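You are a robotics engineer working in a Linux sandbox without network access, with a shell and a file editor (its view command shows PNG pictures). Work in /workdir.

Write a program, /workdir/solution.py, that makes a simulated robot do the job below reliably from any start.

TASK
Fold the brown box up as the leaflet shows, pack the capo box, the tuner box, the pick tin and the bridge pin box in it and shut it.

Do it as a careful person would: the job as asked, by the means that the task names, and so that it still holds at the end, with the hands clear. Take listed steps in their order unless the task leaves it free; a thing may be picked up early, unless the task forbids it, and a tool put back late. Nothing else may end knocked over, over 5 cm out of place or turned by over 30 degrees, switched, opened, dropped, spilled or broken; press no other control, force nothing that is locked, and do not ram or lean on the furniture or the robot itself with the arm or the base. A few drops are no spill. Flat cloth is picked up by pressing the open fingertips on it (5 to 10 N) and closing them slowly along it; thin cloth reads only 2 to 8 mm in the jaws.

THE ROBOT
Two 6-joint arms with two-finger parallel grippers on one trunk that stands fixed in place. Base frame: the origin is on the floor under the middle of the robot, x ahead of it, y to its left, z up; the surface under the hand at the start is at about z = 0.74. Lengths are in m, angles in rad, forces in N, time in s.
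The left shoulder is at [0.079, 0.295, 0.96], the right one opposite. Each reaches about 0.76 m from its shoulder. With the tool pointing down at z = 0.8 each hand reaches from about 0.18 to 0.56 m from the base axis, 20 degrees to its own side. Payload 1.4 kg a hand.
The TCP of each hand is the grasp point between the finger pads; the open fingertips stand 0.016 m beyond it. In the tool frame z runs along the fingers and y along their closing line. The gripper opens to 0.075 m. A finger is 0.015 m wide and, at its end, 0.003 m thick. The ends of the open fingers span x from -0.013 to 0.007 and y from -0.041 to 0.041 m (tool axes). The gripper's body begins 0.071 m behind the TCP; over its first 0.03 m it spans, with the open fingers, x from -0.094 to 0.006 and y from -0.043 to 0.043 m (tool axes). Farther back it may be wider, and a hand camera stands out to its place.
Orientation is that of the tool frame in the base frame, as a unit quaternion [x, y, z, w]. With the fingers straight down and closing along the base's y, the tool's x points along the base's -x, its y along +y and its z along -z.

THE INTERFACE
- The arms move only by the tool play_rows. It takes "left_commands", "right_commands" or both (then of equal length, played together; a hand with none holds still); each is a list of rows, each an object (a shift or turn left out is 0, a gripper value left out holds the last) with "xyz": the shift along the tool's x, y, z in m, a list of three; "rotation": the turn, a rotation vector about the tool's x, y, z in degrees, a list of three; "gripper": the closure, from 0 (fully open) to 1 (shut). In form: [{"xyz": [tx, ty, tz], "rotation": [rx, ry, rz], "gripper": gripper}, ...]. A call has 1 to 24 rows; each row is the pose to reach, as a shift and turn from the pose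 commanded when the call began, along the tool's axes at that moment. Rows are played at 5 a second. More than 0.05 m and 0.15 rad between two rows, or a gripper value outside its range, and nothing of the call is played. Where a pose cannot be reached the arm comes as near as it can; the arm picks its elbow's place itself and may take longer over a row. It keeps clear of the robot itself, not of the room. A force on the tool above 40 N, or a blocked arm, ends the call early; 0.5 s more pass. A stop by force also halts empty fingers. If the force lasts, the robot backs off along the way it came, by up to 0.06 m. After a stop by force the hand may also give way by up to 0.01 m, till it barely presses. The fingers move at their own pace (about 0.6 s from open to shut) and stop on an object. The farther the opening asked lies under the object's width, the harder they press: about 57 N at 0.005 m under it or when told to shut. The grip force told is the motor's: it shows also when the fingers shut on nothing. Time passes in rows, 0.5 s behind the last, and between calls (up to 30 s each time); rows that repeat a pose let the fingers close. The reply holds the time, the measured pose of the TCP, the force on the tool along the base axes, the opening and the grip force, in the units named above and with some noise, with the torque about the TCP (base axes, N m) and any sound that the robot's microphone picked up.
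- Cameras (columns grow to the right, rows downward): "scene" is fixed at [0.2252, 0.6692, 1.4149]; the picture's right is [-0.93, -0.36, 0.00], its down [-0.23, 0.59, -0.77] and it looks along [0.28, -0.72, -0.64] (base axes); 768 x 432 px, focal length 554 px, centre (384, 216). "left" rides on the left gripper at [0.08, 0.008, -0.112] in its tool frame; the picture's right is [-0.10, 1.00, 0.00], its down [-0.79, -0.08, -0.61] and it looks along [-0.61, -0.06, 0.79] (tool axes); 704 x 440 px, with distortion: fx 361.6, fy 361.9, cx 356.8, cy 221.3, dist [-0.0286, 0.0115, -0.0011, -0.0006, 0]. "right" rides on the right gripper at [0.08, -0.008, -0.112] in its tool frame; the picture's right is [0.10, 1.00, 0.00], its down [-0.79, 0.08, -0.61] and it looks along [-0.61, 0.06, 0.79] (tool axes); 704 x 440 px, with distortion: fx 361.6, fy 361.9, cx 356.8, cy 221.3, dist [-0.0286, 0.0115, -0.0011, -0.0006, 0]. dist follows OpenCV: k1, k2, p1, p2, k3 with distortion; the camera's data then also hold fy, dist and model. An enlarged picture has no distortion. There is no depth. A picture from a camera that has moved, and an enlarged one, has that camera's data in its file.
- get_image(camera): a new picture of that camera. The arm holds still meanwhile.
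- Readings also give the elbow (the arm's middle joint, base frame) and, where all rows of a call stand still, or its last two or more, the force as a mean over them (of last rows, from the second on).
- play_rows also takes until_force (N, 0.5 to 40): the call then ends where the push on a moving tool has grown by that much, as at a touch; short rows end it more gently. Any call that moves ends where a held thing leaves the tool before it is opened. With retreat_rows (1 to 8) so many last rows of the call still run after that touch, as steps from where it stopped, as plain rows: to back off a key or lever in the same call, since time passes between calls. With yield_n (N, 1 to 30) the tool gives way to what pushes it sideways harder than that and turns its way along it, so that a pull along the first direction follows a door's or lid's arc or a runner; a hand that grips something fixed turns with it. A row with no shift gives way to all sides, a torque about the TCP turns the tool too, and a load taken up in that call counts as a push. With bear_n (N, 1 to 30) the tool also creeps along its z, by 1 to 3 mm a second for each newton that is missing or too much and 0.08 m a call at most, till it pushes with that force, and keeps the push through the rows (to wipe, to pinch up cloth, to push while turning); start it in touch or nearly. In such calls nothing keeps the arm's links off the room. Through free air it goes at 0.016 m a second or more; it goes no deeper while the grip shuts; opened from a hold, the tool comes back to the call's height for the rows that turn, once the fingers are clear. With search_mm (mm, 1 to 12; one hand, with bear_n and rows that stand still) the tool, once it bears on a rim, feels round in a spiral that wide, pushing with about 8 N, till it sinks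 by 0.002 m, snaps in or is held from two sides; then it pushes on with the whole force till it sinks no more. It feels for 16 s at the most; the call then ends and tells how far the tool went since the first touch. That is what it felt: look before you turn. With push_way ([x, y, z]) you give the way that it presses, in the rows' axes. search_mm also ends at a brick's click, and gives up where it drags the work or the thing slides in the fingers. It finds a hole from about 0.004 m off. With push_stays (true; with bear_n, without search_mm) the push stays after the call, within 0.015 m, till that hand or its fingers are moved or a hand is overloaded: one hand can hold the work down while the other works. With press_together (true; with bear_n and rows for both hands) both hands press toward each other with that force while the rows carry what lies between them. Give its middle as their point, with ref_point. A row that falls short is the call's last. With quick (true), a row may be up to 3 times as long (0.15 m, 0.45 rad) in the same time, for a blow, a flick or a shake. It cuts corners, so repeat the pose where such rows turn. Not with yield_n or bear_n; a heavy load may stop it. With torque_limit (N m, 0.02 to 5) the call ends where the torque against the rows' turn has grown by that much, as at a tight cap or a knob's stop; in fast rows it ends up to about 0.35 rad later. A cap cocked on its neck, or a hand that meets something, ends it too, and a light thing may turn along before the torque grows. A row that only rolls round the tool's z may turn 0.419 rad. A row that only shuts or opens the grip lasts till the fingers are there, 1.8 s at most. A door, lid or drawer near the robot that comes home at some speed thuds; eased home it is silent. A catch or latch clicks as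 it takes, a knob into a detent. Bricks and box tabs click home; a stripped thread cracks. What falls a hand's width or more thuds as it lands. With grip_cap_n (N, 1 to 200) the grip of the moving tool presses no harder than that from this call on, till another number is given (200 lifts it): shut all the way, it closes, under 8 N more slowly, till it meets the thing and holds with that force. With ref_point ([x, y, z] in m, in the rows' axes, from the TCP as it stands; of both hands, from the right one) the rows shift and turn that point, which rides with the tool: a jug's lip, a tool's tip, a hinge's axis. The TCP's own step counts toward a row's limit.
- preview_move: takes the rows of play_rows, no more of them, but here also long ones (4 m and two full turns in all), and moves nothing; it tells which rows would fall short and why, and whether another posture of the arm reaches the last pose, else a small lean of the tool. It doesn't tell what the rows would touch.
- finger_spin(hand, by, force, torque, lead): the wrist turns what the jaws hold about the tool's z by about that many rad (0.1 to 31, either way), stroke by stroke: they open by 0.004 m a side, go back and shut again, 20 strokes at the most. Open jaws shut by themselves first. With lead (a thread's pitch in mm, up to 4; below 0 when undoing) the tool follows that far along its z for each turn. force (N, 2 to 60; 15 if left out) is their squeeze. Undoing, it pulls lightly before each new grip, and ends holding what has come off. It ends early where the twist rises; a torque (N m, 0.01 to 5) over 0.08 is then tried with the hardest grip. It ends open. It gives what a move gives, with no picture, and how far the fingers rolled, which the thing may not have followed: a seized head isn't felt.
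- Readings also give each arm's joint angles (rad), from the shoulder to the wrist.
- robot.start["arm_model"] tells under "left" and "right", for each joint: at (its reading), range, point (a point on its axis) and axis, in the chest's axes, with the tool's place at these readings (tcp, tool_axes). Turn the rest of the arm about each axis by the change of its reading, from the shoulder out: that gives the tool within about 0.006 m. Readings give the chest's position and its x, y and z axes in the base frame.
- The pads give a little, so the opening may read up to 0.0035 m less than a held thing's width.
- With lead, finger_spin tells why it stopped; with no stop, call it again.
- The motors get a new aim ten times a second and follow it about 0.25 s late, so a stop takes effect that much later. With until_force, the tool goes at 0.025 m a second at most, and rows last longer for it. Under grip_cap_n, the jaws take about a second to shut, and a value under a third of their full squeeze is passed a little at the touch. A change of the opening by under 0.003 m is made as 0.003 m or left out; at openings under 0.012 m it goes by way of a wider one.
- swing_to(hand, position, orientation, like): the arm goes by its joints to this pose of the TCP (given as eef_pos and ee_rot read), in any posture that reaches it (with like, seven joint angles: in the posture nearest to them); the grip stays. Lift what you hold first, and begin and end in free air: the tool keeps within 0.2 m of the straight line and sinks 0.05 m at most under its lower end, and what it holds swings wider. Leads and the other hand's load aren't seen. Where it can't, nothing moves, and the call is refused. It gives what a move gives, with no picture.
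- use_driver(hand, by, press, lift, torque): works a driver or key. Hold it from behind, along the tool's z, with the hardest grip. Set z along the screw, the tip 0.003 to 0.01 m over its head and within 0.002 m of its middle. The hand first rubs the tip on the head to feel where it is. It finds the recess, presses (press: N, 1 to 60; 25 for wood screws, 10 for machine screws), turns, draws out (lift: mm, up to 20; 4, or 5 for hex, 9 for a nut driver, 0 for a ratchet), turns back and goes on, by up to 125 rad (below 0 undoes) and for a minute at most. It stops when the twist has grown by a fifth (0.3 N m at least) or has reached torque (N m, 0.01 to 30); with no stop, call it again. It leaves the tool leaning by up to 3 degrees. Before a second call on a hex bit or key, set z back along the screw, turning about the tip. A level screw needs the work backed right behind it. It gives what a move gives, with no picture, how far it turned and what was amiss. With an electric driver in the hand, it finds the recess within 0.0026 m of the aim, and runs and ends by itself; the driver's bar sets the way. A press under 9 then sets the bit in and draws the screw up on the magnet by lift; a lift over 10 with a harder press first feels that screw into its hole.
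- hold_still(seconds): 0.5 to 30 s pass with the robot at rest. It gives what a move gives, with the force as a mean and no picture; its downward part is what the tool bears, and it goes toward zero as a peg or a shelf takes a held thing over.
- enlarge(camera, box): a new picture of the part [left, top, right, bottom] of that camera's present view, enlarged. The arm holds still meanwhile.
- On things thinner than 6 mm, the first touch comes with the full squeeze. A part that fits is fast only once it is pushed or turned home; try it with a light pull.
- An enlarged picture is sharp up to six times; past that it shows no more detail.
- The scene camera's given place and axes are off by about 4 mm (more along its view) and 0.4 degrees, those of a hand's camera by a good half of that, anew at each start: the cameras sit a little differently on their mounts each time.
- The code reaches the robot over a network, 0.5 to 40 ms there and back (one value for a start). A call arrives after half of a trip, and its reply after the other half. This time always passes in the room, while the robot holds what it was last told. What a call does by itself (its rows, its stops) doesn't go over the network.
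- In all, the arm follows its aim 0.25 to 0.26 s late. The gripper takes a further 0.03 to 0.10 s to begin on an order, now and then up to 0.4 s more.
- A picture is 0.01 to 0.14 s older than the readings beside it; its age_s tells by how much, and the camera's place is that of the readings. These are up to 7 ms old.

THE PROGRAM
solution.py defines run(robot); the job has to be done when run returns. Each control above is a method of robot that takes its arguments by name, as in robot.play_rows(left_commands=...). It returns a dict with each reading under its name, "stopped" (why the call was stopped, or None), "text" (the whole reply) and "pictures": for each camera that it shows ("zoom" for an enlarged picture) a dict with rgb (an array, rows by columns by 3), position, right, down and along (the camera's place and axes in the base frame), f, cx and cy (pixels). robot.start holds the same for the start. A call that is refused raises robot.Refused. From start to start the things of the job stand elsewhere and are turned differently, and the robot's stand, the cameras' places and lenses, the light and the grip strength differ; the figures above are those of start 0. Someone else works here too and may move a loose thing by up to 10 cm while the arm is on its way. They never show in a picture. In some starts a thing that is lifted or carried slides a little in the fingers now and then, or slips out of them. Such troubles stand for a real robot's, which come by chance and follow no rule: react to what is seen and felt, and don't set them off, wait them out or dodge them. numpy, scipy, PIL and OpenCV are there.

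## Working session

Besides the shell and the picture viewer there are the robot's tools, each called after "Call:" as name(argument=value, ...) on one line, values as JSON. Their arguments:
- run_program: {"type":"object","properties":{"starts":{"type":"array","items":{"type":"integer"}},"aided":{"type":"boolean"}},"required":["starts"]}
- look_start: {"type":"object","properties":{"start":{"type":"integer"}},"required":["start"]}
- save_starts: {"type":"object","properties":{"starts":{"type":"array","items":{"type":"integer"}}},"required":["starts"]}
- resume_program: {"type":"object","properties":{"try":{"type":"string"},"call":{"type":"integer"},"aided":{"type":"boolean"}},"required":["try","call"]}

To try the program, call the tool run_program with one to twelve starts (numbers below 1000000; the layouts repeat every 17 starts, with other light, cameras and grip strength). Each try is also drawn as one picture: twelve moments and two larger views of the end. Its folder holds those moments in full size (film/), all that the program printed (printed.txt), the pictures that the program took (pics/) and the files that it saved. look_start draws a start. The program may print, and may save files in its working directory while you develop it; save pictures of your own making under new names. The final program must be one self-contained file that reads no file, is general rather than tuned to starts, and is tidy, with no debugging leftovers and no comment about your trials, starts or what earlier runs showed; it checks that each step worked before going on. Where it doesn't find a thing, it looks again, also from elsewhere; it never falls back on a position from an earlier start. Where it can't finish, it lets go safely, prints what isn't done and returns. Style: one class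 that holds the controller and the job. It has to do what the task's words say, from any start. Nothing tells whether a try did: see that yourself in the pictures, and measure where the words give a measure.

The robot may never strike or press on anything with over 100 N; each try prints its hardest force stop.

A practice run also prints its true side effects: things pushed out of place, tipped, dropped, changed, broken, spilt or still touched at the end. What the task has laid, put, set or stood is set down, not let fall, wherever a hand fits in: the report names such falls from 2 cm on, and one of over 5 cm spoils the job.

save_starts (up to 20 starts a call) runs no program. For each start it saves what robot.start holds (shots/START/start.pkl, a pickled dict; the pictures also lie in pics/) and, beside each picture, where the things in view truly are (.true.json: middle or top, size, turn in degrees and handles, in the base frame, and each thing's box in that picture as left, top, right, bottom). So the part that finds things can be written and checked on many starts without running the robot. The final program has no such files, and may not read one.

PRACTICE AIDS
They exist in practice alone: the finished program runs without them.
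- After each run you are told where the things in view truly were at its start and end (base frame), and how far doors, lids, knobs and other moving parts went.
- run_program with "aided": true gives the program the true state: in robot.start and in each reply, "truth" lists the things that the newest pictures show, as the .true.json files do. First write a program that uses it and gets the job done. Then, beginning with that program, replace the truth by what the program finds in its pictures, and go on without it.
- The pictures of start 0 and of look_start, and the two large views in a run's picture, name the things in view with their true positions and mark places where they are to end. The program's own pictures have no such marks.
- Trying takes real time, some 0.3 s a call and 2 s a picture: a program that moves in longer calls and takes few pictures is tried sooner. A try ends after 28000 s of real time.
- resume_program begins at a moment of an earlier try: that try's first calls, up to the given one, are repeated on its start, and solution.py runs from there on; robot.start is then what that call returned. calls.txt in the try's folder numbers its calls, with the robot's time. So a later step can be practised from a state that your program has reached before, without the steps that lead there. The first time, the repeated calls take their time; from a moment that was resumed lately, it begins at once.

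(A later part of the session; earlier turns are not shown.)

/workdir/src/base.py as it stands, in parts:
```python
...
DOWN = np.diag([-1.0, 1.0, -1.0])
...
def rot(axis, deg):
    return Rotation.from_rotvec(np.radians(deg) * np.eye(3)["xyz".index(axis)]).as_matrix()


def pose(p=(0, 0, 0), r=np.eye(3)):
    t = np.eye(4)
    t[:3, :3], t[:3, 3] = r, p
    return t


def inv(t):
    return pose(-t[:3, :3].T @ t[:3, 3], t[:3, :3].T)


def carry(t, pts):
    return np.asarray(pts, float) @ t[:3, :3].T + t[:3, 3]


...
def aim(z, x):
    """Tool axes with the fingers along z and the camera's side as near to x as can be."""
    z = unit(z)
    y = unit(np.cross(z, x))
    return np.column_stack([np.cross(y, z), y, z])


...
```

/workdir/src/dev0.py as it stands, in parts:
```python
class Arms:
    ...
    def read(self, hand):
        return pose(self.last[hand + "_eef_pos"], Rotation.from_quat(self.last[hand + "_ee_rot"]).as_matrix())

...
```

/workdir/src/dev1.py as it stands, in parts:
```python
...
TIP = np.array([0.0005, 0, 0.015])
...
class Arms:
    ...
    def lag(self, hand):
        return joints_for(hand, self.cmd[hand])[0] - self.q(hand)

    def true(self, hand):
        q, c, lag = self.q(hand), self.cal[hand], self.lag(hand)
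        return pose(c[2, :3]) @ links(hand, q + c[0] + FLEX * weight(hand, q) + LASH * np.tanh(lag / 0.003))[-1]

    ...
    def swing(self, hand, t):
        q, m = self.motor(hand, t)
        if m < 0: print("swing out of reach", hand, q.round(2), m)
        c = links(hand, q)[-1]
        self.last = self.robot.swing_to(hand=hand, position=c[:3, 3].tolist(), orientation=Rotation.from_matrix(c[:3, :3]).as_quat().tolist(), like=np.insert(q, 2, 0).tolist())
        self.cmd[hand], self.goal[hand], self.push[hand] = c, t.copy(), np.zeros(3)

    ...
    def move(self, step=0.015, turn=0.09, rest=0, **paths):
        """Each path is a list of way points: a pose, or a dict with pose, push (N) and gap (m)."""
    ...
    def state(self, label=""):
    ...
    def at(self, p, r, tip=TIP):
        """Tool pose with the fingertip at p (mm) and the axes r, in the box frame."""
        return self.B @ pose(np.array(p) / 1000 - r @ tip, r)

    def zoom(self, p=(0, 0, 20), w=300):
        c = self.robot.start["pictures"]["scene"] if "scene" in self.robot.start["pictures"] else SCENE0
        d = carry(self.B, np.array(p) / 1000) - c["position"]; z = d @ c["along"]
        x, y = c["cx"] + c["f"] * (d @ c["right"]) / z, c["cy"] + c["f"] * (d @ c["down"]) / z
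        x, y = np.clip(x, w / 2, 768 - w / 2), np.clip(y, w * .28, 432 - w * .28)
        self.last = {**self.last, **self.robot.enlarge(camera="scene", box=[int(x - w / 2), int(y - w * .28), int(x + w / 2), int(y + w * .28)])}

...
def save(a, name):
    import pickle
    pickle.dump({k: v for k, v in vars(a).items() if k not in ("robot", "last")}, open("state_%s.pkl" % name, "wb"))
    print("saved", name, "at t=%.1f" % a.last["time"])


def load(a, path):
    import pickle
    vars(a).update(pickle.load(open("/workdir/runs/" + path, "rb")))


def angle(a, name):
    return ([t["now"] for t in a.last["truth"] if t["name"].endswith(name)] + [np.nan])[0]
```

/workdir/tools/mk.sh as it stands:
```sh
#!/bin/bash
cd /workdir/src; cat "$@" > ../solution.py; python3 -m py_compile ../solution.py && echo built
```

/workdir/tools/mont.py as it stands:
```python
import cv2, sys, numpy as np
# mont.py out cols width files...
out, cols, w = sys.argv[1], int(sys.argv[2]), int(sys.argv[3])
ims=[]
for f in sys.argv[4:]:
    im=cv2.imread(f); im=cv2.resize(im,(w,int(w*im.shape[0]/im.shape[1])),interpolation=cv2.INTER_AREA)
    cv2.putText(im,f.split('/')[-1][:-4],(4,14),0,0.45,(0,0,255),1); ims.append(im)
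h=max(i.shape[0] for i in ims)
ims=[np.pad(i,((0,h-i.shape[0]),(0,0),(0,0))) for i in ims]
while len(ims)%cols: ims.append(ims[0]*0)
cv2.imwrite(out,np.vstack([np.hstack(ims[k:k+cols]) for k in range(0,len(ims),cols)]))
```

```bash
cd /workdir; cat > src/exp10.py <<'E'

def run(robot):
    np.set_printoptions(suppress=True, linewidth=150)
    a = Arms(robot)
    a.B = pose((0.412, 0.05, 0.74), rot("z", 6.2))
    RR = rot("x", 20) @ rot("z", 90) @ DOWN
    hold = TIP + (0.005, 0, 0)
    a.swing("right", a.at((0, -112, 60), RR, hold))
    tip = TIP + (0, 0.0375, 0)
    RL = DOWN
    a.swing("left", a.at((0, 138, 50), RL, tip))
    a.move(right=dict(pose=a.at((0, -112, 15), RR, hold)), left=dict(pose=a.at((0, 137, 15), RL, tip)), rest=1)
    a.move(right=a.at((0, -112, 3), RR, hold), step=0.005, rest=1)
    a.move(right=dict(push=(0, 0, -15)), rest=1)
    def tell(l, tip=TIP):
        p = carry(inv(a.B) @ a.true("left"), tip) * 1000
        ang = np.degrees(np.arctan2(p[2], p[1] + 86.5))
        print(l, "right side", angle(a, "right side"), "left side", angle(a, "left side"), p.round(1), "ang %.1f r %.1f" % (ang, np.hypot(p[2], p[1] + 86.5)), a.B[:3, :3].T.dot(a.last["left_force"]).round(1))
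        return np.hypot(p[2], p[1] + 86.5) > 208
    for tilt, N in ((-3, 4), (0, 4), (4, 4), (-3, 6), (-8, 6), (0, 6), (-3, 9), (-3, 2.5)):
        print("tilt", tilt, "N", N)
        RL = rot("x", -tilt) @ DOWN
        a.move(left=[dict(pose=a.at((0, 137, 12), RL, tip), push=(0, 0, 0))])
        a.move(left=[a.at((0, 134, 0), RL, tip), dict(push=(0, 0, -4))], step=0.006)
        a.move(left=dict(pose=a.at((0, 130, 0), RL, tip), push=a.B[:3, :3] @ (0, -N, -4)), step=0.002, rest=1)
        if not tell(" press", tip): continue
        def arc(ang, N):
            c, s = np.cos(np.radians(ang)), np.sin(np.radians(ang))
            T = min(ang / 20, 1) * 1.2
            return dict(pose=a.at((0, -86.5 + 216.5 * c, 216.5 * s), rot("x", ang * 0.7 - tilt) @ DOWN, tip), push=a.B[:3, :3] @ (0, -N * c - T * s, -N * s + T * c))
        a.move(left=[arc(x, N) for x in (0.5, 2, 5)])
        if not tell(" 5", tip): continue
        a.move(left=[arc(x, N) for x in (9, 13, 17)])
        if not tell(" 17", tip): continue
        a.move(left=[arc(x, N) for x in (12, 6, 2)])
        tell(" 2", tip)
        a.move(left=dict(push=(0, 0, 0)))
    a.state()
    save(a, "a")
E
tools/mk.sh base.py dev1.py exp10.py
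```

```text
built
```

Call:
run_program(starts=[0], aided=true)

```text
start 0: the program ran to its end; ended at 51 s after 38 calls; force stops 0; side effects: spares box right side is still touched; picture: runs/016_start0/film.png
truly, at the start (base frame, m): brown box middle [0.412, 0.05, 0.741], turned -84.0 degrees; capo box middle [0.492, 0.26, 0.749], turned -39.0 degrees; brown box inside top [0.414, 0.05, 0.743], turned -84.0 degrees; tuner box middle [0.325, -0.184, 0.749], turned -121.0 degrees; pick tin middle [0.646, 0.278, 0.748], turned -124.0 degrees; bridge pin box middle [0.654, -0.116, 0.748], turned 15.0 degrees; brown box left front ear middle [0.306, 0.148, 0.741], turned to -0.0 degrees (shut 90.0, open 0.0); brown box left side middle [0.4, 0.159, 0.741], turned to 0.0 degrees (shut 90.0, open 0.0); brown box left back ear middle [0.491, 0.169, 0.741], turned to 0.0 degrees (shut 90.0, open 0.0); brown box front wall middle [0.321, 0.04, 0.741], turned to -0.0 degrees (shut 90.0, open 0.0); patch lead middle [0.353, -0.4, 0.743]; power lead middle [0.353, -0.488, 0.743]; brown box wall top middle [0.295, 0.037, 0.741], turned to -0.0 degrees (shut 90.0, open 0.0); brown box inner wall middle [0.27, 0.034, 0.741], turned to 0.0 degrees (shut 90.0, open 0.0); power lead middle [0.353, -0.312, 0.743]; brown box back wall middle [0.503, 0.06, 0.741], turned to -0.0 degrees (shut 90.0, open 0.0)
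truly, at the end (base frame, m): brown box middle [0.412, 0.05, 0.742], turned -84.0 degrees; capo box middle [0.492, 0.26, 0.749], turned -39.0 degrees; brown box inside top [0.414, 0.05, 0.743], turned -84.0 degrees; tuner box middle [0.325, -0.184, 0.749], turned -121.0 degrees; pick tin middle [0.646, 0.278, 0.748], turned -124.0 degrees; bridge pin box middle [0.654, -0.116, 0.748], turned 15.0 degrees; brown box right side middle [0.424, -0.059, 0.741], turned to -0.1 degrees (shut 90.0, open 0.0); brown box left side middle [0.4, 0.158, 0.742], turned to 0.0 degrees (shut 90.0, open 0.0); brown box right front ear middle [0.331, -0.069, 0.742], turned to 0.2 degrees (shut 90.0, open 0.0); brown box right back ear middle [0.515, -0.048, 0.742], turned to 0.2 degrees (shut 90.0, open 0.0); brown box left back ear middle [0.491, 0.168, 0.742], turned to 0.1 degrees (shut 90.0, open 0.0); brown box left front ear middle [0.306, 0.148, 0.742], turned to 0.1 degrees (shut 90.0, open 0.0); brown box back wall middle [0.503, 0.06, 0.742], turned to 0.0 degrees (shut 90.0, open 0.0); brown box front wall middle [0.321, 0.04, 0.742], turned to 0.1 degrees (shut 90.0, open 0.0); brown box wall top middle [0.295, 0.037, 0.742], turned to -0.0 degrees (shut 90.0, open 0.0); brown box inner wall middle [0.27, 0.034, 0.742], turned to -0.0 degrees (shut 90.0, open 0.0)
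truly, parts that move: brown box left front ear turns from 90 (shut) to 0 (open) degrees: -0 at the start, -0 to 0.1 on the way, 0.1 at the end; brown box left side turns from 90 (shut) to 0 (open) degrees: 0 at the start, 0 to 3.7 on the way, 0 at the end; brown box left back ear turns from 90 (shut) to 0 (open) degrees: 0 at the start, 0 to 0.1 on the way, 0.1 at the end; brown box front wall turns from 90 (shut) to 0 (open) degrees: -0 at the start, -0 to 0.1 on the way, 0.1 at the end; brown box wall top turns from 90 (shut) to 0 (open) degrees: -0 at the start, -0 to -0 on the way, -0 at the end; brown box inner wall turns from 90 (shut) to 0 (open) degrees: 0 at the start, 0 to 0 on the way, -0 at the end; brown box back wall turns from 90 (shut) to 0 (open) degrees: -0 at the start, -0 to 4.2 on the way, 0 at the end; brown box right side turns from 90 (shut) to 0 (open) degrees: 0 at the start, -0.1 to 15.6 on the way, -0.1 at the end
tilt -3 N 4
 press right side -0.1 left side 0.0 [ -0.8 125.5   4.1] ang 1.1 r 212.1 [-2.   4.9  4.2]
 5 right side -0.1 left side 0.0 [  7.9 102.2  16.3] ang 4.9 r 189.4 [-1.1  0.  -1.6]
tilt 0 N 4
 press right side -0.1 left side 0.0 [ -1.  129.1   1. ] ang 0.3 r 215.6 [-3.9  5.2  4.9]
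 5 right side -0.1 left side -0.0 [  6.8 105.8  14.3] ang 4.2 r 192.8 [ 0.8  0.1 -2.4]
tilt 4 N 4
 press right side -0.1 left side -0.0 [ -1.8 129.1  -0.7] ang -0.2 r 215.6 [-2.3  4.3  3.9]
 5 right side 3.3 left side 0.3 [ -1.7 128.3  13.3] ang 3.5 r 215.2 [ 0.4  3.6 -1.7]
 17 right side 15.6 left side 3.7 [ -1.9 118.8  62.3] ang 16.9 r 214.6 [-3.3  6.7 -0.1]
 2 right side 2.1 left side 2.1 [ -1.5 128.5   9.4] ang 2.5 r 215.2 [0.8 2.4 0.3]
tilt -3 N 6
 press right side -0.1 left side -0.0 [  3.2 112.    1.7] ang 0.5 r 198.5 [-1.6  2.2  3.6]
tilt -8 N 6
 press right side -0.1 left side 0.0 [  0.  132.2  11.1] ang 2.9 r 219.0 [-3.1  8.2  9.2]
 5 right side -0.1 left side 0.0 [11.2 90.5 17.8] ang 5.7 r 177.9 [-2.1  2.4 -0.6]
tilt 0 N 6
 press right side -0.1 left side 0.0 [ -1.3 128.2   1.2] ang 0.3 r 214.7 [-1.2  6.3  4. ]
 5 right side -0.1 left side -0.0 [ 8.6 93.7 14.1] ang 4.5 r 180.8 [ 0.3  0.7 -2.2]
tilt -3 N 9
 press right side -0.1 left side -0.0 [ 3.1 99.1  1.6] ang 0.5 r 185.6 [-4.4  4.1  4.2]
tilt -3 N 2.5
 press right side -0.1 left side 0.0 [  0.1 133.7   4.5] ang 1.2 r 220.3 [-1.9  5.4  6.9]
 5 right side -0.1 left side 0.0 [  5.1 113.2  15.7] ang 4.5 r 200.3 [-0.1  1.5 -1.6]
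 t=51 box [0.412, 0.05, 0.742] -84.0 tilt 0 rs=0 ls=0 rfe=0 rbe=0 lbe=0 lfe=0 bw=0 fw=0 wt=0 iw=0
saved a at t=51.3
```

```bash
cd /workdir; cat runs/016_start0/printed.txt | tail -5
```

```text
tilt -3 N 2.5
 press right side -0.1 left side 0.0 [  0.1 133.7   4.5] ang 1.2 r 220.3 [-1.9  5.4  6.9]
 5 right side -0.1 left side 0.0 [  5.1 113.2  15.7] ang 4.5 r 200.3 [-0.1  1.5 -1.6]
 t=51 box [0.412, 0.05, 0.742] -84.0 tilt 0 rs=0 ls=0 rfe=0 rbe=0 lbe=0 lfe=0 bw=0 fw=0 wt=0 iw=0
saved a at t=51.3
```

```bash
cd /workdir; cat > src/exp10.py <<'E'

def run(robot):
    np.set_printoptions(suppress=True, linewidth=150)
    a = Arms(robot)
    a.B = pose((0.412, 0.05, 0.74), rot("z", 6.2))
    RR = rot("x", 20) @ rot("z", 90) @ DOWN
    hold = TIP + (0.005, 0, 0)
    a.swing("right", a.at((0, -112, 60), RR, hold))
    tip = TIP + (0, 0.0375, 0)
    tilt, N = 6, 4.5
    RL = rot("x", -tilt) @ DOWN
    a.swing("left", a.at((0, 138, 50), RL, tip))
    a.move(right=dict(pose=a.at((0, -112, 15), RR, hold)), left=dict(pose=a.at((0, 137, 15), RL, tip)), rest=1)
    a.move(right=a.at((0, -112, 3), RR, hold), step=0.005, rest=1)
    a.move(right=dict(push=(0, 0, -15)), rest=1)
    def tell(l, tip=TIP):
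        p = carry(inv(a.B) @ a.true("left"), tip) * 1000
        ang = np.degrees(np.arctan2(p[2], p[1] + 86.5))
        print(l, "right side", angle(a, "right side"), "left side", angle(a, "left side"), p.round(1), "ang %.1f r %.1f" % (ang, np.hypot(p[2], p[1] + 86.5)), a.B[:3, :3].T.dot(a.last["left_force"]).round(1))
        return np.hypot(p[2], p[1] + 86.5) > 208
    a.move(left=[a.at((0, 134, 0), RL, tip), dict(push=(0, 0, -4))], step=0.006)
    a.move(left=dict(pose=a.at((0, 130, 0), RL, tip), push=a.B[:3, :3] @ (0, -N, -4)), step=0.002, rest=1)
    tell(" press", tip)
    def arc(ang, N):
        c, s = np.cos(np.radians(ang)), np.sin(np.radians(ang))
        T = min(ang / 20, 1) * 1.4
        return dict(pose=a.at((0, -86.5 + 216.5 * c, 216.5 * s), rot("y", -ang * 0.3) @ rot("x", ang * 0.6 - tilt) @ DOWN, tip), push=a.B[:3, :3] @ (0, -N * c - T * s, -N * s + T * c))
    a.move(left=[arc(x, N) for x in (0.5, 2, 5, 9, 13, 17, 21, 25)])
    tell(" 25", tip)
    a.move(left=[arc(x, N) for x in (29, 33, 36)])
    tell(" 36", tip)
    a.move(left=[arc(x, N) for x in (30, 24, 20)])
    tell(" 20", tip)
    a.move(left=dict(push=(0, 0, 0)))
    a.move(left=a.at((0, 145, 90), RL, tip), rest=1)
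    tell("off", tip)
    a.last = robot.hold_still(seconds=5); tell("later", tip)
    a.state()
    save(a, "a")
    a.zoom()
    s = angle(a, "right side")
    if s < 6: return
    def floor(s): return a.B @ pose((0, -0.0865, 0.0014), rot("x", s)) @ pose((0, 0.0865, -0.0014))
    def grip(F, th, r=13, phi=15, off=0):
        R = aim((np.sin(np.radians(phi)), -np.cos(np.radians(phi)), 0), (-1, 0, 0))
        return F @ pose((0, 0.0865, 0.0014), rot("x", th)) @ pose(np.array((0, r / 1000, off / 1000)) - R @ TIP, R)
    a.move(left=[a.at((0, 160, 100), RL, tip), dict(pose=grip(floor(s), 35 - s, 70, off=-15), gap=0.05)], turn=0.14)
    a.move(left=grip(floor(s), 35 - s, 15, off=0))
    a.zoom()
    a.move(left=dict(gap=0), rest=2); a.state("shut")
    print(a.last["left_finger_gap"], a.last["left_gripper_force"])
    a.move(left=dict(pose=grip(a.B, 45, 15), push=(0, 0, -3)), right=[dict(push=(0, 0, 0)), a.at((0, -130, 80), RR, hold)]); a.state("down")
    a.zoom()
    th = 45
    for top in (60, 90, 110, 120):
        a.move(left=[grip(a.B, x, 15) for x in np.arange(th, top + 1, 5)], rest=1); a.state("top %d" % top); a.tell("left")
        th = top - 20
        a.move(left=[grip(a.B, x, 15) for x in np.arange(top, th - 1, -5)], rest=1); a.state("   back")
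        a.move(left=dict(gap=0.03, push=(0, 0, 0)), rest=2); print("   open", angle(a, "left side"))
        a.last = robot.hold_still(seconds=5); a.state("   later")
        if top == 120: break
        a.move(left=[dict(gap=0), {}, {}, dict(push=(0, 0, -3))])
    save(a, "b")
E
tools/mk.sh base.py dev1.py exp10.py
```

```text
built
```

Call:
run_program(starts=[0], aided=true)

```text
start 0: the program ran to its end; ended at 23 s after 14 calls; force stops 0; side effects: spares box right side is still touched; picture: runs/017_start0/film.png
truly, at the start (base frame, m): brown box middle [0.412, 0.05, 0.741], turned -84.0 degrees; capo box middle [0.492, 0.26, 0.749], turned -39.0 degrees; brown box inside top [0.414, 0.05, 0.743], turned -84.0 degrees; tuner box middle [0.325, -0.184, 0.749], turned -121.0 degrees; pick tin middle [0.646, 0.278, 0.748], turned -124.0 degrees; bridge pin box middle [0.654, -0.116, 0.748], turned 15.0 degrees; brown box left front ear middle [0.306, 0.148, 0.741], turned to -0.0 degrees (shut 90.0, open 0.0); brown box left side middle [0.4, 0.159, 0.741], turned to 0.0 degrees (shut 90.0, open 0.0); brown box left back ear middle [0.491, 0.169, 0.741], turned to 0.0 degrees (shut 90.0, open 0.0); brown box front wall middle [0.321, 0.04, 0.741], turned to -0.0 degrees (shut 90.0, open 0.0); patch lead middle [0.353, -0.4, 0.743]; power lead middle [0.353, -0.488, 0.743]; brown box wall top middle [0.295, 0.037, 0.741], turned to -0.0 degrees (shut 90.0, open 0.0); brown box inner wall middle [0.27, 0.034, 0.741], turned to 0.0 degrees (shut 90.0, open 0.0); power lead middle [0.353, -0.312, 0.743]; brown box back wall middle [0.503, 0.06, 0.741], turned to -0.0 degrees (shut 90.0, open 0.0)
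truly, at the end (base frame, m): brown box middle [0.412, 0.05, 0.744], turned -84.0 degrees; capo box middle [0.492, 0.26, 0.749], turned -39.0 degrees; brown box inside top [0.414, 0.05, 0.746], turned -84.0 degrees; tuner box middle [0.325, -0.184, 0.749], turned -121.0 degrees; pick tin middle [0.646, 0.278, 0.748], turned -124.0 degrees; bridge pin box middle [0.654, -0.116, 0.748], turned 15.0 degrees; brown box right side middle [0.424, -0.058, 0.741], turned to 1.9 degrees (shut 90.0, open 0.0); brown box right front ear middle [0.331, -0.069, 0.742], turned to 0.3 degrees (shut 90.0, open 0.0); brown box right back ear middle [0.515, -0.048, 0.742], turned to 0.1 degrees (shut 90.0, open 0.0); brown box left side middle [0.4, 0.158, 0.749], turned to 1.2 degrees (shut 90.0, open 0.0); brown box left back ear middle [0.491, 0.168, 0.749], turned to 0.0 degrees (shut 90.0, open 0.0); brown box left front ear middle [0.306, 0.148, 0.749], turned to 0.0 degrees (shut 90.0, open 0.0); brown box front wall middle [0.321, 0.04, 0.745], turned to 0.6 degrees (shut 90.0, open 0.0); brown box back wall middle [0.503, 0.06, 0.744], turned to 0.0 degrees (shut 90.0, open 0.0); brown box wall top middle [0.295, 0.037, 0.745], turned to -0.0 degrees (shut 90.0, open 0.0); brown box inner wall middle [0.27, 0.034, 0.745], turned to -0.0 degrees (shut 90.0, open 0.0)
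truly, parts that move: brown box left front ear turns from 90 (shut) to 0 (open) degrees: -0 at the start, -0 to -0 on the way, 0 at the end; brown box left side turns from 90 (shut) to 0 (open) degrees: 0 at the start, 0 to 5.3 on the way, 1.2 at the end; brown box left back ear turns from 90 (shut) to 0 (open) degrees: 0 at the start, 0 to 0 on the way, 0 at the end; brown box front wall turns from 90 (shut) to 0 (open) degrees: -0 at the start, -0 to 0.6 on the way, 0.6 at the end; brown box wall top turns from 90 (shut) to 0 (open) degrees: -0 at the start, -0 to -0 on the way, -0 at the end; brown box inner wall turns from 90 (shut) to 0 (open) degrees: 0 at the start, 0 to 0 on the way, -0 at the end; brown box back wall turns from 90 (shut) to 0 (open) degrees: -0 at the start, -0 to 9.5 on the way, 0 at the end; brown box right side turns from 90 (shut) to 0 (open) degrees: 0 at the start, -0.1 to 33.7 on the way, 1.9 at the end
 press right side -0.1 left side -0.0 [  0.1 128.9  -0.9] ang -0.2 r 215.4 [-2.1  4.6  2.9]
 25 right side 21.2 left side 4.2 [  0.3 111.6  84.2] ang 23.0 r 215.2 [-1.   6.3 -0.3]
 36 right side 33.7 left side 5.3 [ -0.   87.7 126.9] ang 36.1 r 215.5 [-4.1  7.   0.6]
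 20 right side 18.5 left side 3.4 [  0.2 116.5  72.6] ang 19.7 r 215.6 [ 3.2  1.2 -0.2]
off right side 1.9 left side 1.2 [  2.9 145.5  88.7] ang 20.9 r 248.4 [ 2.  -1.7  0.7]
later right side 1.9 left side 1.2 [  1.4 144.9  88.4] ang 20.9 r 247.7 [ 3.4 -1.5 -1. ]
 t=23 box [0.412, 0.05, 0.744] -84.0 tilt 2 rs=1 rfe=0 rbe=0 ls=1 lbe=0 lfe=0 fw=0 bw=0 wt=0 iw=0
saved a at t=23.2
```

```bash
cd /workdir; python3 - <<'E'
s=open('src/exp10.py').read()
s=s.replace('''    a.move(left=[arc(x, N) for x in (29, 33, 36)])
    tell(" 36", tip)
    a.move(left=[arc(x, N) for x in (30, 24, 20)])
    tell(" 20", tip)
''','''    a.move(left=[arc(x, N) for x in (29, 33, 37, 41, 45, 49, 53)])
    tell(" 53", tip)
    a.last = robot.hold_still(seconds=2); tell("held", tip)
    for x in (45, 38, 32, 26, 20):
        a.move(left=arc(x, N - 1)); tell(x, tip)
''').replace("a.at((0, 145, 90), RL, tip), rest=1","a.at((0, 145, 100), RL, tip), rest=1")
open('src/exp10.py','w').write(s)
E
tools/mk.sh base.py dev1.py exp10.py
```

```text
built
```

Call:
run_program(starts=[0], aided=true)

```text
start 0: the program ran to its end; ended at 30 s after 19 calls; force stops 0; side effects: spares box right side is still touched; picture: runs/018_start0/film.png
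truly, at the start (base frame, m): brown box middle [0.412, 0.05, 0.741], turned -84.0 degrees; capo box middle [0.492, 0.26, 0.749], turned -39.0 degrees; brown box inside top [0.414, 0.05, 0.743], turned -84.0 degrees; tuner box middle [0.325, -0.184, 0.749], turned -121.0 degrees; pick tin middle [0.646, 0.278, 0.748], turned -124.0 degrees; bridge pin box middle [0.654, -0.116, 0.748], turned 15.0 degrees; brown box left front ear middle [0.306, 0.148, 0.741], turned to -0.0 degrees (shut 90.0, open 0.0); brown box left side middle [0.4, 0.159, 0.741], turned to 0.0 degrees (shut 90.0, open 0.0); brown box left back ear middle [0.491, 0.169, 0.741], turned to 0.0 degrees (shut 90.0, open 0.0); brown box front wall middle [0.321, 0.04, 0.741], turned to -0.0 degrees (shut 90.0, open 0.0); patch lead middle [0.353, -0.4, 0.743]; power lead middle [0.353, -0.488, 0.743]; brown box wall top middle [0.295, 0.037, 0.741], turned to -0.0 degrees (shut 90.0, open 0.0); brown box inner wall middle [0.27, 0.034, 0.741], turned to 0.0 degrees (shut 90.0, open 0.0); power lead middle [0.353, -0.312, 0.743]; brown box back wall middle [0.503, 0.06, 0.741], turned to -0.0 degrees (shut 90.0, open 0.0)
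truly, at the end (base frame, m): brown box middle [0.413, 0.051, 0.746], turned -84.0 degrees; capo box middle [0.492, 0.26, 0.749], turned -39.0 degrees; brown box inside top [0.414, 0.051, 0.748], turned -84.0 degrees; tuner box middle [0.325, -0.184, 0.749], turned -121.0 degrees; pick tin middle [0.646, 0.278, 0.748], turned -124.0 degrees; brown box right side middle [0.424, -0.058, 0.741], turned to 3.2 degrees (shut 90.0, open 0.0); brown box right front ear middle [0.331, -0.068, 0.742], turned to 0.3 degrees (shut 90.0, open 0.0); brown box left side middle [0.401, 0.159, 0.753], turned to 0.2 degrees (shut 90.0, open 0.0); brown box right back ear middle [0.515, -0.047, 0.742], turned to 0.4 degrees (shut 90.0, open 0.0); brown box left back ear middle [0.491, 0.169, 0.753], turned to -0.2 degrees (shut 90.0, open 0.0); brown box left front ear middle [0.307, 0.149, 0.753], turned to -0.0 degrees (shut 90.0, open 0.0); brown box front wall middle [0.321, 0.041, 0.747], turned to 0.2 degrees (shut 90.0, open 0.0); brown box back wall middle [0.504, 0.061, 0.747], turned to 0.6 degrees (shut 90.0, open 0.0); brown box wall top middle [0.296, 0.038, 0.747], turned to -0.0 degrees (shut 90.0, open 0.0); brown box inner wall middle [0.27, 0.035, 0.747], turned to -0.0 degrees (shut 90.0, open 0.0); brown box right lid wing middle [0.603, -0.028, 0.742], turned to 1.6 degrees (shut 90.0, open 0.0)
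truly, parts that move: brown box left front ear turns from 90 (shut) to 0 (open) degrees: -0 at the start, -0 to -0 on the way, -0 at the end; brown box left side turns from 90 (shut) to 0 (open) degrees: 0 at the start, 0 to 4.2 on the way, 0.2 at the end; brown box left back ear turns from 90 (shut) to 0 (open) degrees: 0 at the start, -0.2 to 0 on the way, -0.2 at the end; brown box front wall turns from 90 (shut) to 0 (open) degrees: -0 at the start, -0 to 0.2 on the way, 0.2 at the end; brown box wall top turns from 90 (shut) to 0 (open) degrees: -0 at the start, -0 to -0 on the way, -0 at the end; brown box inner wall turns from 90 (shut) to 0 (open) degrees: 0 at the start, 0 to 0 on the way, -0 at the end; brown box back wall turns from 90 (shut) to 0 (open) degrees: -0 at the start, -0 to 5.6 on the way, 0.6 at the end; brown box right side turns from 90 (shut) to 0 (open) degrees: 0 at the start, -0.1 to 20.9 on the way, 3.2 at the end
 press right side -0.1 left side -0.0 [ -1.9 129.   -1.3] ang -0.3 r 215.5 [-3.5  5.   3.2]
 25 right side 20.9 left side 4.2 [ -1.  111.2  83.7] ang 22.9 r 214.7 [-0.8  5.5 -0.3]
  !! out of reach left -0.104
 53 right side 3.2 left side 0.2 [ -0.1  47.9 154.9] ang 49.0 r 205.1 [-5.   8.8 -1. ]
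held right side 3.2 left side 0.2 [ -0.8  48.  154.6] ang 49.0 r 204.9 [-3.8  8.9 -0.5]
45 right side 3.2 left side 0.2 [  2.3  60.1 134.2] ang 42.5 r 198.7 [ 2.3 -4.4  0. ]
38 right side 3.2 left side 0.2 [  2.5  77.4 117.7] ang 35.7 r 201.8 [ 4.2 -2.   0.6]
32 right side 3.2 left side 0.2 [ 2.4 87.9 98.5] ang 29.5 r 200.3 [ 3.1 -2.4 -1. ]
26 right side 3.2 left side 0.2 [ 2.9 98.8 78.1] ang 22.9 r 201.1 [ 3.3 -1.7 -1.5]
20 right side 3.2 left side 0.2 [  4.1 105.7  62. ] ang 17.9 r 202.0 [ 3.2 -2.  -0.2]
off right side 3.2 left side 0.2 [  1.7 155.3  84.4] ang 19.2 r 256.2 [ 1.9 -0.4  0.6]
later right side 3.2 left side 0.2 [  1.1 154.8  84.5] ang 19.3 r 255.7 [ 1.3 -0.1 -0.7]
 t=30 box [0.413, 0.051, 0.746] -84.0 tilt 3 rs=3 rfe=0 ls=0 rbe=0 lbe=0 lfe=0 fw=0 bw=0 wt=0 iw=0
saved a at t=29.7
```

```bash
cd /workdir; cat > src/exp11.py <<'E'

def run(robot):
    np.set_printoptions(suppress=True, linewidth=150)
    a = Arms(robot)
    load(a, "018_start0/state_a.pkl")
    a.B = pose((0.4125, 0.0505, 0.74), rot("z", 6.2))
    RR = rot("x", 20) @ rot("z", 90) @ DOWN
    hold = TIP + (0.005, 0, 0)
    def floor(s): return a.B @ pose((0, -0.0865, 0.0014), rot("x", s)) @ pose((0, 0.0865, -0.0014))
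    def grip(F, th, r=13, phi=15, off=0):
        R = aim((np.sin(np.radians(phi)), -np.cos(np.radians(phi)), 0), (-1, 0, 0))
        return F @ pose((0, 0.0865, 0.0014), rot("x", th)) @ pose(np.array((0, r / 1000, off / 1000)) - R @ TIP, R)
    R = (inv(a.B) @ grip(a.B, 38))[:3, :3]
    low = TIP + (0, 0.015, 0)
    a.move(left=[dict(pose=a.at((0, 145, 60), R, low), gap=0.03), a.at((0, 140, 15), R, low)], turn=0.14)
    a.move(left=[a.at((0, 138, 5), R, low), a.at((0, 120, 5), R, low), a.at((0, 112, 14), R, low), a.at((0, 103, 17), R, low)], step=0.006); a.state("under")
    a.move(left=dict(pose=a.at((0, 101, 18), R), gap=0), rest=2); a.state("shut")
    print(a.last["left_finger_gap"], a.last["left_gripper_force"])
    a.move(right=[dict(push=(0, 0, 0)), a.at((0, -130, 80), RR, hold)])
    a.move(left=dict(pose=grip(a.B, 45, 15), push=(0, 0, -3))); a.state("down")
    a.zoom()
    th = 45
    def tool():
        t = inv(a.B) @ a.true("left")
        return "tool %.1f torque %s" % (np.degrees(np.arctan2(t[1, 1], -t[2, 1])), a.last["left_torque"])
    for top in (60, 90, 110, 125):
        a.move(left=[grip(a.B, x, 15) for x in np.arange(th, top + 1, 5)], rest=1); a.state("top %d" % top); print(angle(a, "left side"), tool())
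        th = top - 30
        a.move(left=[grip(a.B, x, 15) for x in np.arange(top, th - 1, -5)], rest=1); print("   back", angle(a, "left side"), tool())
        a.move(left=dict(gap=0.04, push=(0, 0, 0)), rest=2); print("   open", angle(a, "left side"))
        a.last = robot.hold_still(seconds=5); print("   later", angle(a, "left side"))
        if top == 125: break
        a.move(left=[dict(gap=0), {}, {}, dict(push=(0, 0, -3))])
    a.state()
    save(a, "b")
E
tools/mk.sh base.py dev1.py exp11.py; tail -2 runs/018_start0/calls.txt
```

```text
built
18 29.7 s hold_still
19 29.7 s enlarge
```

Call:
resume_program(try="018_start0", call=18, aided=true)

```text
start 0: the program ran to its end; ended at 92 s after 25 calls; force stops 1, the hardest at 40 N; side effects: spares box left side is still touched; picture: runs/019_start0/film.png
truly, at the start (base frame, m): brown box middle [0.412, 0.05, 0.741], turned -84.0 degrees; capo box middle [0.492, 0.26, 0.749], turned -39.0 degrees; brown box inside top [0.414, 0.05, 0.743], turned -84.0 degrees; tuner box middle [0.325, -0.184, 0.749], turned -121.0 degrees; pick tin middle [0.646, 0.278, 0.748], turned -124.0 degrees; bridge pin box middle [0.654, -0.116, 0.748], turned 15.0 degrees; brown box left front ear middle [0.306, 0.148, 0.741], turned to -0.0 degrees (shut 90.0, open 0.0); brown box left side middle [0.4, 0.159, 0.741], turned to 0.0 degrees (shut 90.0, open 0.0); brown box left back ear middle [0.491, 0.169, 0.741], turned to 0.0 degrees (shut 90.0, open 0.0); brown box front wall middle [0.321, 0.04, 0.741], turned to -0.0 degrees (shut 90.0, open 0.0); patch lead middle [0.353, -0.4, 0.743]; power lead middle [0.353, -0.488, 0.743]; brown box wall top middle [0.295, 0.037, 0.741],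 turned to -0.0 degrees (shut 90.0, open 0.0); brown box inner wall middle [0.27, 0.034, 0.741], turned to 0.0 degrees (shut 90.0, open 0.0); power lead middle [0.353, -0.312, 0.743]; brown box back wall middle [0.503, 0.06, 0.741], turned to -0.0 degrees (shut 90.0, open 0.0)
truly, at the end (base frame, m): brown box middle [0.411, -0.01, 0.741], turned -81.0 degrees; capo box middle [0.492, 0.26, 0.749], turned -39.0 degrees; brown box inside top [0.412, -0.01, 0.743], turned -81.0 degrees; tuner box middle [0.325, -0.189, 0.749], turned -120.0 degrees; pick tin middle [0.646, 0.278, 0.748], turned -124.0 degrees; bridge pin box middle [0.654, -0.116, 0.748], turned 15.0 degrees; brown box left side middle [0.395, 0.097, 0.743], turned to 3.8 degrees (shut 90.0, open 0.0); brown box left back ear middle [0.485, 0.111, 0.743], turned to 0.1 degrees (shut 90.0, open 0.0); brown box left front ear middle [0.301, 0.083, 0.743], turned to 0.0 degrees (shut 90.0, open 0.0); brown box right side middle [0.427, -0.118, 0.745], turned to 8.5 degrees (shut 90.0, open 0.0); brown box right back ear middle [0.517, -0.104, 0.745], turned to 0.4 degrees (shut 90.0, open 0.0); brown box back wall middle [0.502, 0.003, 0.742], turned to 0.0 degrees (shut 90.0, open 0.0); brown box right front ear middle [0.334, -0.132, 0.745], turned to 0.4 degrees (shut 90.0, open 0.0); brown box front wall middle [0.32, -0.024, 0.742], turned to 0.0 degrees (shut 90.0, open 0.0); brown box left lid wing middle [0.575, 0.114, 0.742], turned to 0.3 degrees (shut 90.0, open 0.0); brown box wall top middle [0.294, -0.028, 0.742], turned to -0.0 degrees (shut 90.0, open 0.0)
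truly, parts that move: brown box left front ear turns from 90 (shut) to 0 (open) degrees: -0 at the start, -0 to -0 on the way, 0 at the end; brown box left side turns from 90 (shut) to 0 (open) degrees: 0 at the start, 0 to 18.2 on the way, 3.8 at the end; brown box left back ear turns from 90 (shut) to 0 (open) degrees: 0 at the start, -0.2 to 0.1 on the way, 0.1 at the end; brown box front wall turns from 90 (shut) to 0 (open) degrees: -0 at the start, -0 to 0.2 on the way, 0 at the end; brown box wall top turns from 90 (shut) to 0 (open) degrees: -0 at the start, -0 to -0 on the way, -0 at the end; brown box inner wall turns from 90 (shut) to 0 (open) degrees: 0 at the start, 0 to 0 on the way, -0 at the end; brown box back wall turns from 90 (shut) to 0 (open) degrees: -0 at the start, -0 to 5.6 on the way, 0 at the end; brown box right side turns from 90 (shut) to 0 (open) degrees: 0 at the start, -0.1 to 20.9 on the way, 8.5 at the end
  stopped: stopped in row 7 (left hand): the force on the tool passed its limit at 40 N (the readings are from after the stop); the commanded pose is now the measured one
under t=34 box [0.413, 0.051, 0.746] -84.0 tilt 3 rs=3 ls=0 lbe=0 rfe=0 rbe=0 lfe=0 fw=0 bw=0 wt=0 iw=0
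shut t=36 box [0.412, 0.039, 0.742] -84.0 tilt 0 rs=0 ls=18 lbe=0 rfe=0 rbe=0 lfe=0 fw=0 bw=0 wt=0 iw=0
0.0021 56.9
down t=40 box [0.404, 0.021, 0.741] -85.0 tilt 0 ls=14 lbe=0 lfe=0 rs=8 rbe=0 bw=0 fw=0 rfe=0 llw=0 wt=0
  stopped: stopped in row 5 (left hand): the held thing left the tool; the commanded pose is now the measured one
top 60 t=42 box [0.406, 0.008, 0.741] -84.0 tilt 0 ls=3 lfe=0 lbe=0 rs=8 rbe=0 bw=0 fw=0 rfe=0 wt=0 llw=0
3.8 tool 61.4 torque [-0.04, -0.03, -0.03]
   back 3.8 tool 31.7 torque [-0.02, 0.07, -0.02]
   open 3.8
   later 3.8
top 90 t=56 box [0.406, 0.008, 0.741] -84.0 tilt 0 ls=3 lbe=0 lfe=0 rs=8 rbe=0 bw=0 fw=0 rfe=0 wt=0 llw=0
3.8 tool 90.1 torque [-0.03, -0.05, -0.07]
   back 3.8 tool 62.7 torque [0.06, 0.03, 0.07]
   open 3.8
   later 3.8
top 110 t=70 box [0.406, 0.008, 0.741] -84.0 tilt 0 ls=3 lbe=0 lfe=0 rs=8 rbe=0 bw=0 fw=0 wt=0 rfe=0 llw=0
3.8 tool 108.9 torque [-0.04, 0.02, 0.0]
   back 3.7 tool 82.1 torque [0.05, 0.05, 0.04]
   open 3.7
   later 3.7
top 125 t=83 box [0.406, 0.009, 0.741] -84.0 tilt 0 ls=3 lbe=0 lfe=0 rs=8 bw=0 rbe=0 fw=0 wt=0 rfe=0 llw=0
3.7 tool 117.1 torque [-0.05, 0.03, -0.05]
   back 3.9 tool 90.5 torque [0.0, 0.02, 0.04]
   open 3.8
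   later 3.8
 t=92 box [0.411, -0.01, 0.741] -81.0 tilt 0 ls=3 lbe=0 lfe=0 rs=8 rbe=0 bw=0 rfe=0 fw=0 llw=0 wt=0
saved b at t=91.9
```

```bash
cd /workdir; ls runs/019_start0/film runs/019_start0/pics; cat runs/019_start0/calls.txt | sed -n 17,26p; python3 tools/mont.py tmp/m.png 2 768 runs/018_start0/pics/*zoom.png runs/019_start0/pics/*zoom.png
```

```text
runs/019_start0/film:
00_0s.png
01_5s.png
02_17s.png
03_23s.png
04_30s.png
05_42s.png
06_51s.png
07_65s.png
08_72s.png
09_79s.png
10_92s.png
11_92s.png

runs/019_start0/pics:
031_zoom.json
031_zoom.png
17 24.1 s play_rows
18 29.7 s hold_still
19 32.4 s play_rows
20 34.2 s play_rows
21 35.6 s play_rows
22 38.9 s play_rows
23 39.8 s play_rows
24 39.8 s enlarge
25 41.6 s play_rows
26 44.0 s play_rows
```

View /workdir/tmp/m.png

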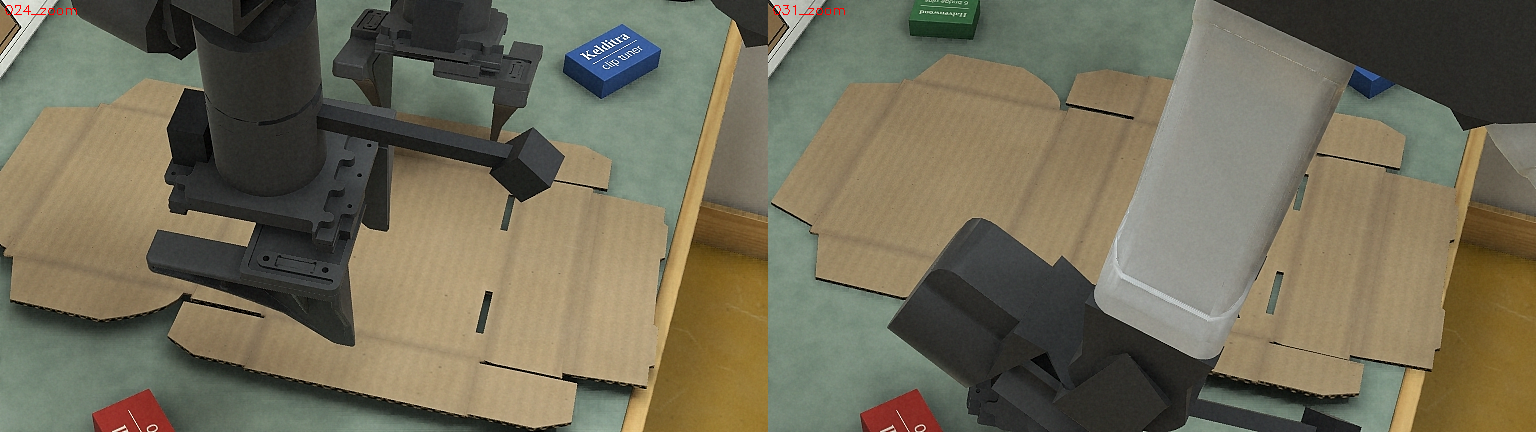

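```bash
cd /workdir; python3 - <<'E'
s=open('src/exp11.py').read()
old=s[s.index('    a.move(left=[dict(pose=a.at((0, 145, 60)'):s.index('    a.move(left=dict(pose=a.at((0, 101, 18)')]
s=s.replace(old,'''    a.move(left=[dict(pose=a.at((0, 145, 60), R, low), gap=0.03), a.at((0, 140, 20), R, low)], turn=0.14)
    for p in ((0, 138, 12), (0, 136, 8), (0, 128, 8), (0, 120, 10), (0, 112, 16), (0, 103, 18)):
        ok = a.move(left=a.at(p, R, low), step=0.005, rest=1)
        print(p, (carry(inv(a.B) @ a.true("left"), low) * 1000).round(1), a.last["left_force"], angle(a, "right side"), angle(a, "left side"))
        if not ok: return
''')
s=s.replace("        th = top - 30\n","        if a.last['stopped']: return\n        th = top - 30\n")
open('src/exp11.py','w').write(s)
E
tools/mk.sh base.py dev1.py exp11.py
```

```text
built
```

Call:
resume_program(try="018_start0", call=18, aided=true)

```text
start 0: the program ran to its end; ended at 95 s after 30 calls; force stops 0; side effects: none; picture: runs/020_start0/film.png
truly, at the start (base frame, m): brown box middle [0.412, 0.05, 0.741], turned -84.0 degrees; capo box middle [0.492, 0.26, 0.749], turned -39.0 degrees; brown box inside top [0.414, 0.05, 0.743], turned -84.0 degrees; tuner box middle [0.325, -0.184, 0.749], turned -121.0 degrees; pick tin middle [0.646, 0.278, 0.748], turned -124.0 degrees; bridge pin box middle [0.654, -0.116, 0.748], turned 15.0 degrees; brown box left front ear middle [0.306, 0.148, 0.741], turned to -0.0 degrees (shut 90.0, open 0.0); brown box left side middle [0.4, 0.159, 0.741], turned to 0.0 degrees (shut 90.0, open 0.0); brown box left back ear middle [0.491, 0.169, 0.741], turned to 0.0 degrees (shut 90.0, open 0.0); brown box front wall middle [0.321, 0.04, 0.741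], turned to -0.0 degrees (shut 90.0, open 0.0); patch lead middle [0.353, -0.4, 0.743]; power lead middle [0.353, -0.488, 0.743]; brown box wall top middle [0.295, 0.037, 0.741], turned to -0.0 degrees (shut 90.0, open 0.0); brown box inner wall middle [0.27, 0.034, 0.741], turned to 0.0 degrees (shut 90.0, open 0.0); power lead middle [0.353, -0.312, 0.743]; brown box back wall middle [0.503, 0.06, 0.741], turned to -0.0 degrees (shut 90.0, open 0.0)
truly, at the end (base frame, m): brown box middle [0.415, 0.047, 0.741], turned -85.0 degrees; capo box middle [0.492, 0.26, 0.749], turned -39.0 degrees; brown box inside top [0.416, 0.047, 0.743], turned -85.0 degrees; tuner box middle [0.325, -0.184, 0.749], turned -121.0 degrees; pick tin middle [0.646, 0.278, 0.748], turned -124.0 degrees; bridge pin box middle [0.654, -0.116, 0.748], turned 15.0 degrees; brown box left side middle [0.406, 0.145, 0.761], turned to 57.7 degrees (shut 90.0, open 0.0); brown box left front ear middle [0.312, 0.136, 0.761], turned to -0.0 degrees (shut 90.0, open 0.0); brown box right side middle [0.425, -0.061, 0.745], turned to 9.1 degrees (shut 90.0, open 0.0); brown box left back ear middle [0.496, 0.153, 0.76], turned to -0.2 degrees (shut 90.0, open 0.0); brown box front wall middle [0.323, 0.039, 0.742], turned to 0.5 degrees (shut 90.0, open 0.0); brown box right back ear middle [0.515, -0.053, 0.745], turned to 0.4 degrees (shut 90.0, open 0.0); brown box right front ear middle [0.331, -0.07, 0.745], turned to 0.2 degrees (shut 90.0, open 0.0); brown box back wall middle [0.506, 0.055, 0.742], turned to 0.1 degrees (shut 90.0, open 0.0); brown box wall top middle [0.297, 0.036, 0.742], turned to 0.0 degrees (shut 90.0, open 0.0); brown box inner wall middle [0.272, 0.034, 0.742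], turned to -0.0 degrees (shut 90.0, open 0.0)
truly, parts that move: brown box left front ear turns from 90 (shut) to 0 (open) degrees: -0 at the start, -0 to -0 on the way, -0 at the end; brown box left side turns from 90 (shut) to 0 (open) degrees: 0 at the start, 0 to 111 on the way, 57.7 at the end; brown box left back ear turns from 90 (shut) to 0 (open) degrees: 0 at the start, -0.2 to 0 on the way, -0.2 at the end; brown box front wall turns from 90 (shut) to 0 (open) degrees: -0 at the start, -0 to 0.7 on the way, 0.5 at the end; brown box wall top turns from 90 (shut) to 0 (open) degrees: -0 at the start, -0 to -0 on the way, 0 at the end; brown box inner wall turns from 90 (shut) to 0 (open) degrees: 0 at the start, 0 to 0 on the way, -0 at the end; brown box back wall turns from 90 (shut) to 0 (open) degrees: -0 at the start, -0.6 to 1.1 on the way, 0.1 at the end; brown box right side turns from 90 (shut) to 0 (open) degrees: 3.2 at the start, 1.5 to 9.1 on the way, 9.1 at the end
(0, 138, 12) [  2.7 145.    2.2] [-1.5, 1.2, 3.7] 3.2 0.2
(0, 136, 8) [  5.6 142.9   3.3] [0.3, 1.5, 1.9] 3.2 0.2
(0, 128, 8) [  5.8 134.9   2.3] [0.2, 0.6, 1.8] 3.2 0.2
(0, 120, 10) [  3.3 125.3   3.3] [0.2, 1.1, 0.4] 3.2 0.2
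(0, 112, 16) [ -1.2 118.5   3.1] [1.9, 1.4, -1.4] 3.2 0.2
(0, 103, 18) [ -1.6 110.3   3.7] [2.3, 2.1, -2.2] 4.6 0.2
shut t=40 box [0.413, 0.051, 0.744] -84.0 tilt 2 ls=31 rs=1 lfe=0 rfe=0 lbe=0 rbe=0 fw=0 bw=0 wt=0 iw=0
0.0021 56.6
down t=44 box [0.412, 0.051, 0.741] -84.0 tilt 0 ls=39 lfe=0 rs=9 lbe=0 rfe=0 rbe=0 fw=0 bw=0 wt=0 iw=0
top 60 t=46 box [0.413, 0.047, 0.741] -84.0 tilt 0 ls=53 lfe=0 rs=9 lbe=0 rfe=0 rbe=0 fw=0 bw=0 wt=0 iw=0
53.6 tool 54.3 torque [-0.27, -0.21, 0.08]
   back 25.7 tool 26.3 torque [-0.13, 0.07, 0.03]
   open 24.6
   later 24.6
top 90 t=60 box [0.413, 0.048, 0.741] -84.0 tilt 0 ls=84 lbe=0 rs=9 lfe=0 rbe=0 bw=0 fw=0 rfe=0 wt=0 iw=0
84.9 tool 85.3 torque [-0.19, 0.33, -0.09]
   back 55.5 tool 56.0 torque [-0.07, -0.32, 0.27]
   open 41.7
   later 41.7
top 110 t=73 box [0.413, 0.046, 0.741] -85.0 tilt 0 ls=105 lbe=0 lfe=0 rs=9 fw=0 bw=0 rbe=0 rfe=0 wt=0 iw=0
105.0 tool 105.1 torque [-0.13, 0.14, 0.02]
   back 75.9 tool 76.1 torque [-0.01, -0.44, 0.22]
   open 52.8
   later 52.8
top 125 t=86 box [0.415, 0.047, 0.742] -85.0 tilt 0 ls=111 lfe=0 lbe=0 rs=9 fw=0 bw=0 rfe=0 rbe=0 wt=0 iw=0
111.0 tool 111.1 torque [-0.09, -0.34, -0.17]
   back 82.7 tool 82.7 torque [0.03, -0.56, 0.18]
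   open 57.7
   later 57.7
 t=95 box [0.415, 0.047, 0.741] -85.0 tilt 0 ls=57 lfe=0 rs=9 lbe=0 fw=0 rbe=0 rfe=0 bw=0 wt=0 iw=0
saved b at t=95.4
```

```bash
cd /workdir; cat > src/exp12.py <<'E'

def run(robot):
    np.set_printoptions(suppress=True, linewidth=150)
    a = Arms(robot)
    load(a, "020_start0/state_b.pkl")
    a.B = pose((0.415, 0.047, 0.74), rot("z", 5.2))
    side = lambda: angle(a, "left side")
    def grip(F, th, r=13, phi=25, off=0):
        R = aim((np.sin(np.radians(phi)), -np.cos(np.radians(phi)), 0), (-1, 0, 0))
        return F @ pose((0, 0.0865, 0.0014), rot("x", th)) @ pose(np.array((0, r / 1000, off / 1000)) - R @ TIP, R)
    def let():
        a.move(left=[grip(a.B, x, 15) for x in (90, 75, 65)], turn=0.06)
        a.move(left=dict(gap=0.04, push=(0, 0, 0)), rest=2); print("   open", side())
    def take():
        a.move(left=[dict(gap=0), {}, {}, dict(push=(0, 0, -4))])
        a.move(left=[grip(a.B, x, 15) for x in np.arange(70, 111, 5)], rest=1); print("top", side(), np.degrees(a.lag("left")).round(1))
    a.move(left=grip(a.B, 62, 15))
    take(); let()
    take(); a.last = robot.hold_still(seconds=20); print("held", side(), np.degrees(a.lag("left")).round(1)); let()
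    take()
    for i in range(4):
        a.move(left=[grip(a.B, x, 15) for x in (90, 70, 50, 70, 90, 110)], turn=0.14)
    print("flexed", side()); let()
    a.move(left=grip(a.B, 62, 80))
    RR = rot("x", 25) @ rot("z", 90) @ DOWN
    hold = TIP + (0.005, 0, 0)
    RL = rot("y", -15) @ rot("x", -35) @ DOWN
    def on(ang, r=35, off=4.5):
        c, s = np.cos(np.radians(ang)), np.sin(np.radians(ang))
        return a.at((0, 86.5 + r * c + off * s, 1.4 + r * s - off * c), RL)
    a.move(left=[dict(pose=a.at((0, 135, 70), RL), gap=0), a.at((0, 130, 30), RL)], right=[a.at((0, -70, 40), RR, hold), a.at((0, -70, 3), RR, hold)])
    a.move(right=dict(push=(0, 0, -28)), rest=1)
    def push(x, F):
        return dict(pose=on(x), push=a.B[:3, :3] @ (0, -F * np.sin(np.radians(x)), F * np.cos(np.radians(x))))
    for top in (90, 110, 130, 150, 175):
        a.move(left=[push(x, (x - 60) * 0.12) for x in range(60, top + 1, 5)], rest=1)
        print("to", top, side(), (carry(inv(a.B) @ a.true("left"), TIP) * 1000).round(1), a.B[:3, :3].T.dot(a.last["left_force"]).round(1))
        a.move(left=[push(x, max(x - 90, 0) * 0.12) for x in range(top - 10, 54, -10)], rest=1)
        a.state("   back %.1f" % side())
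    a.last = robot.hold_still(seconds=15); print("later", side())
    save(a, "c")
E
tools/mk.sh base.py dev1.py exp12.py; tail -1 runs/020_start0/calls.txt
```

```text
built
48 95.4 s hold_still
```

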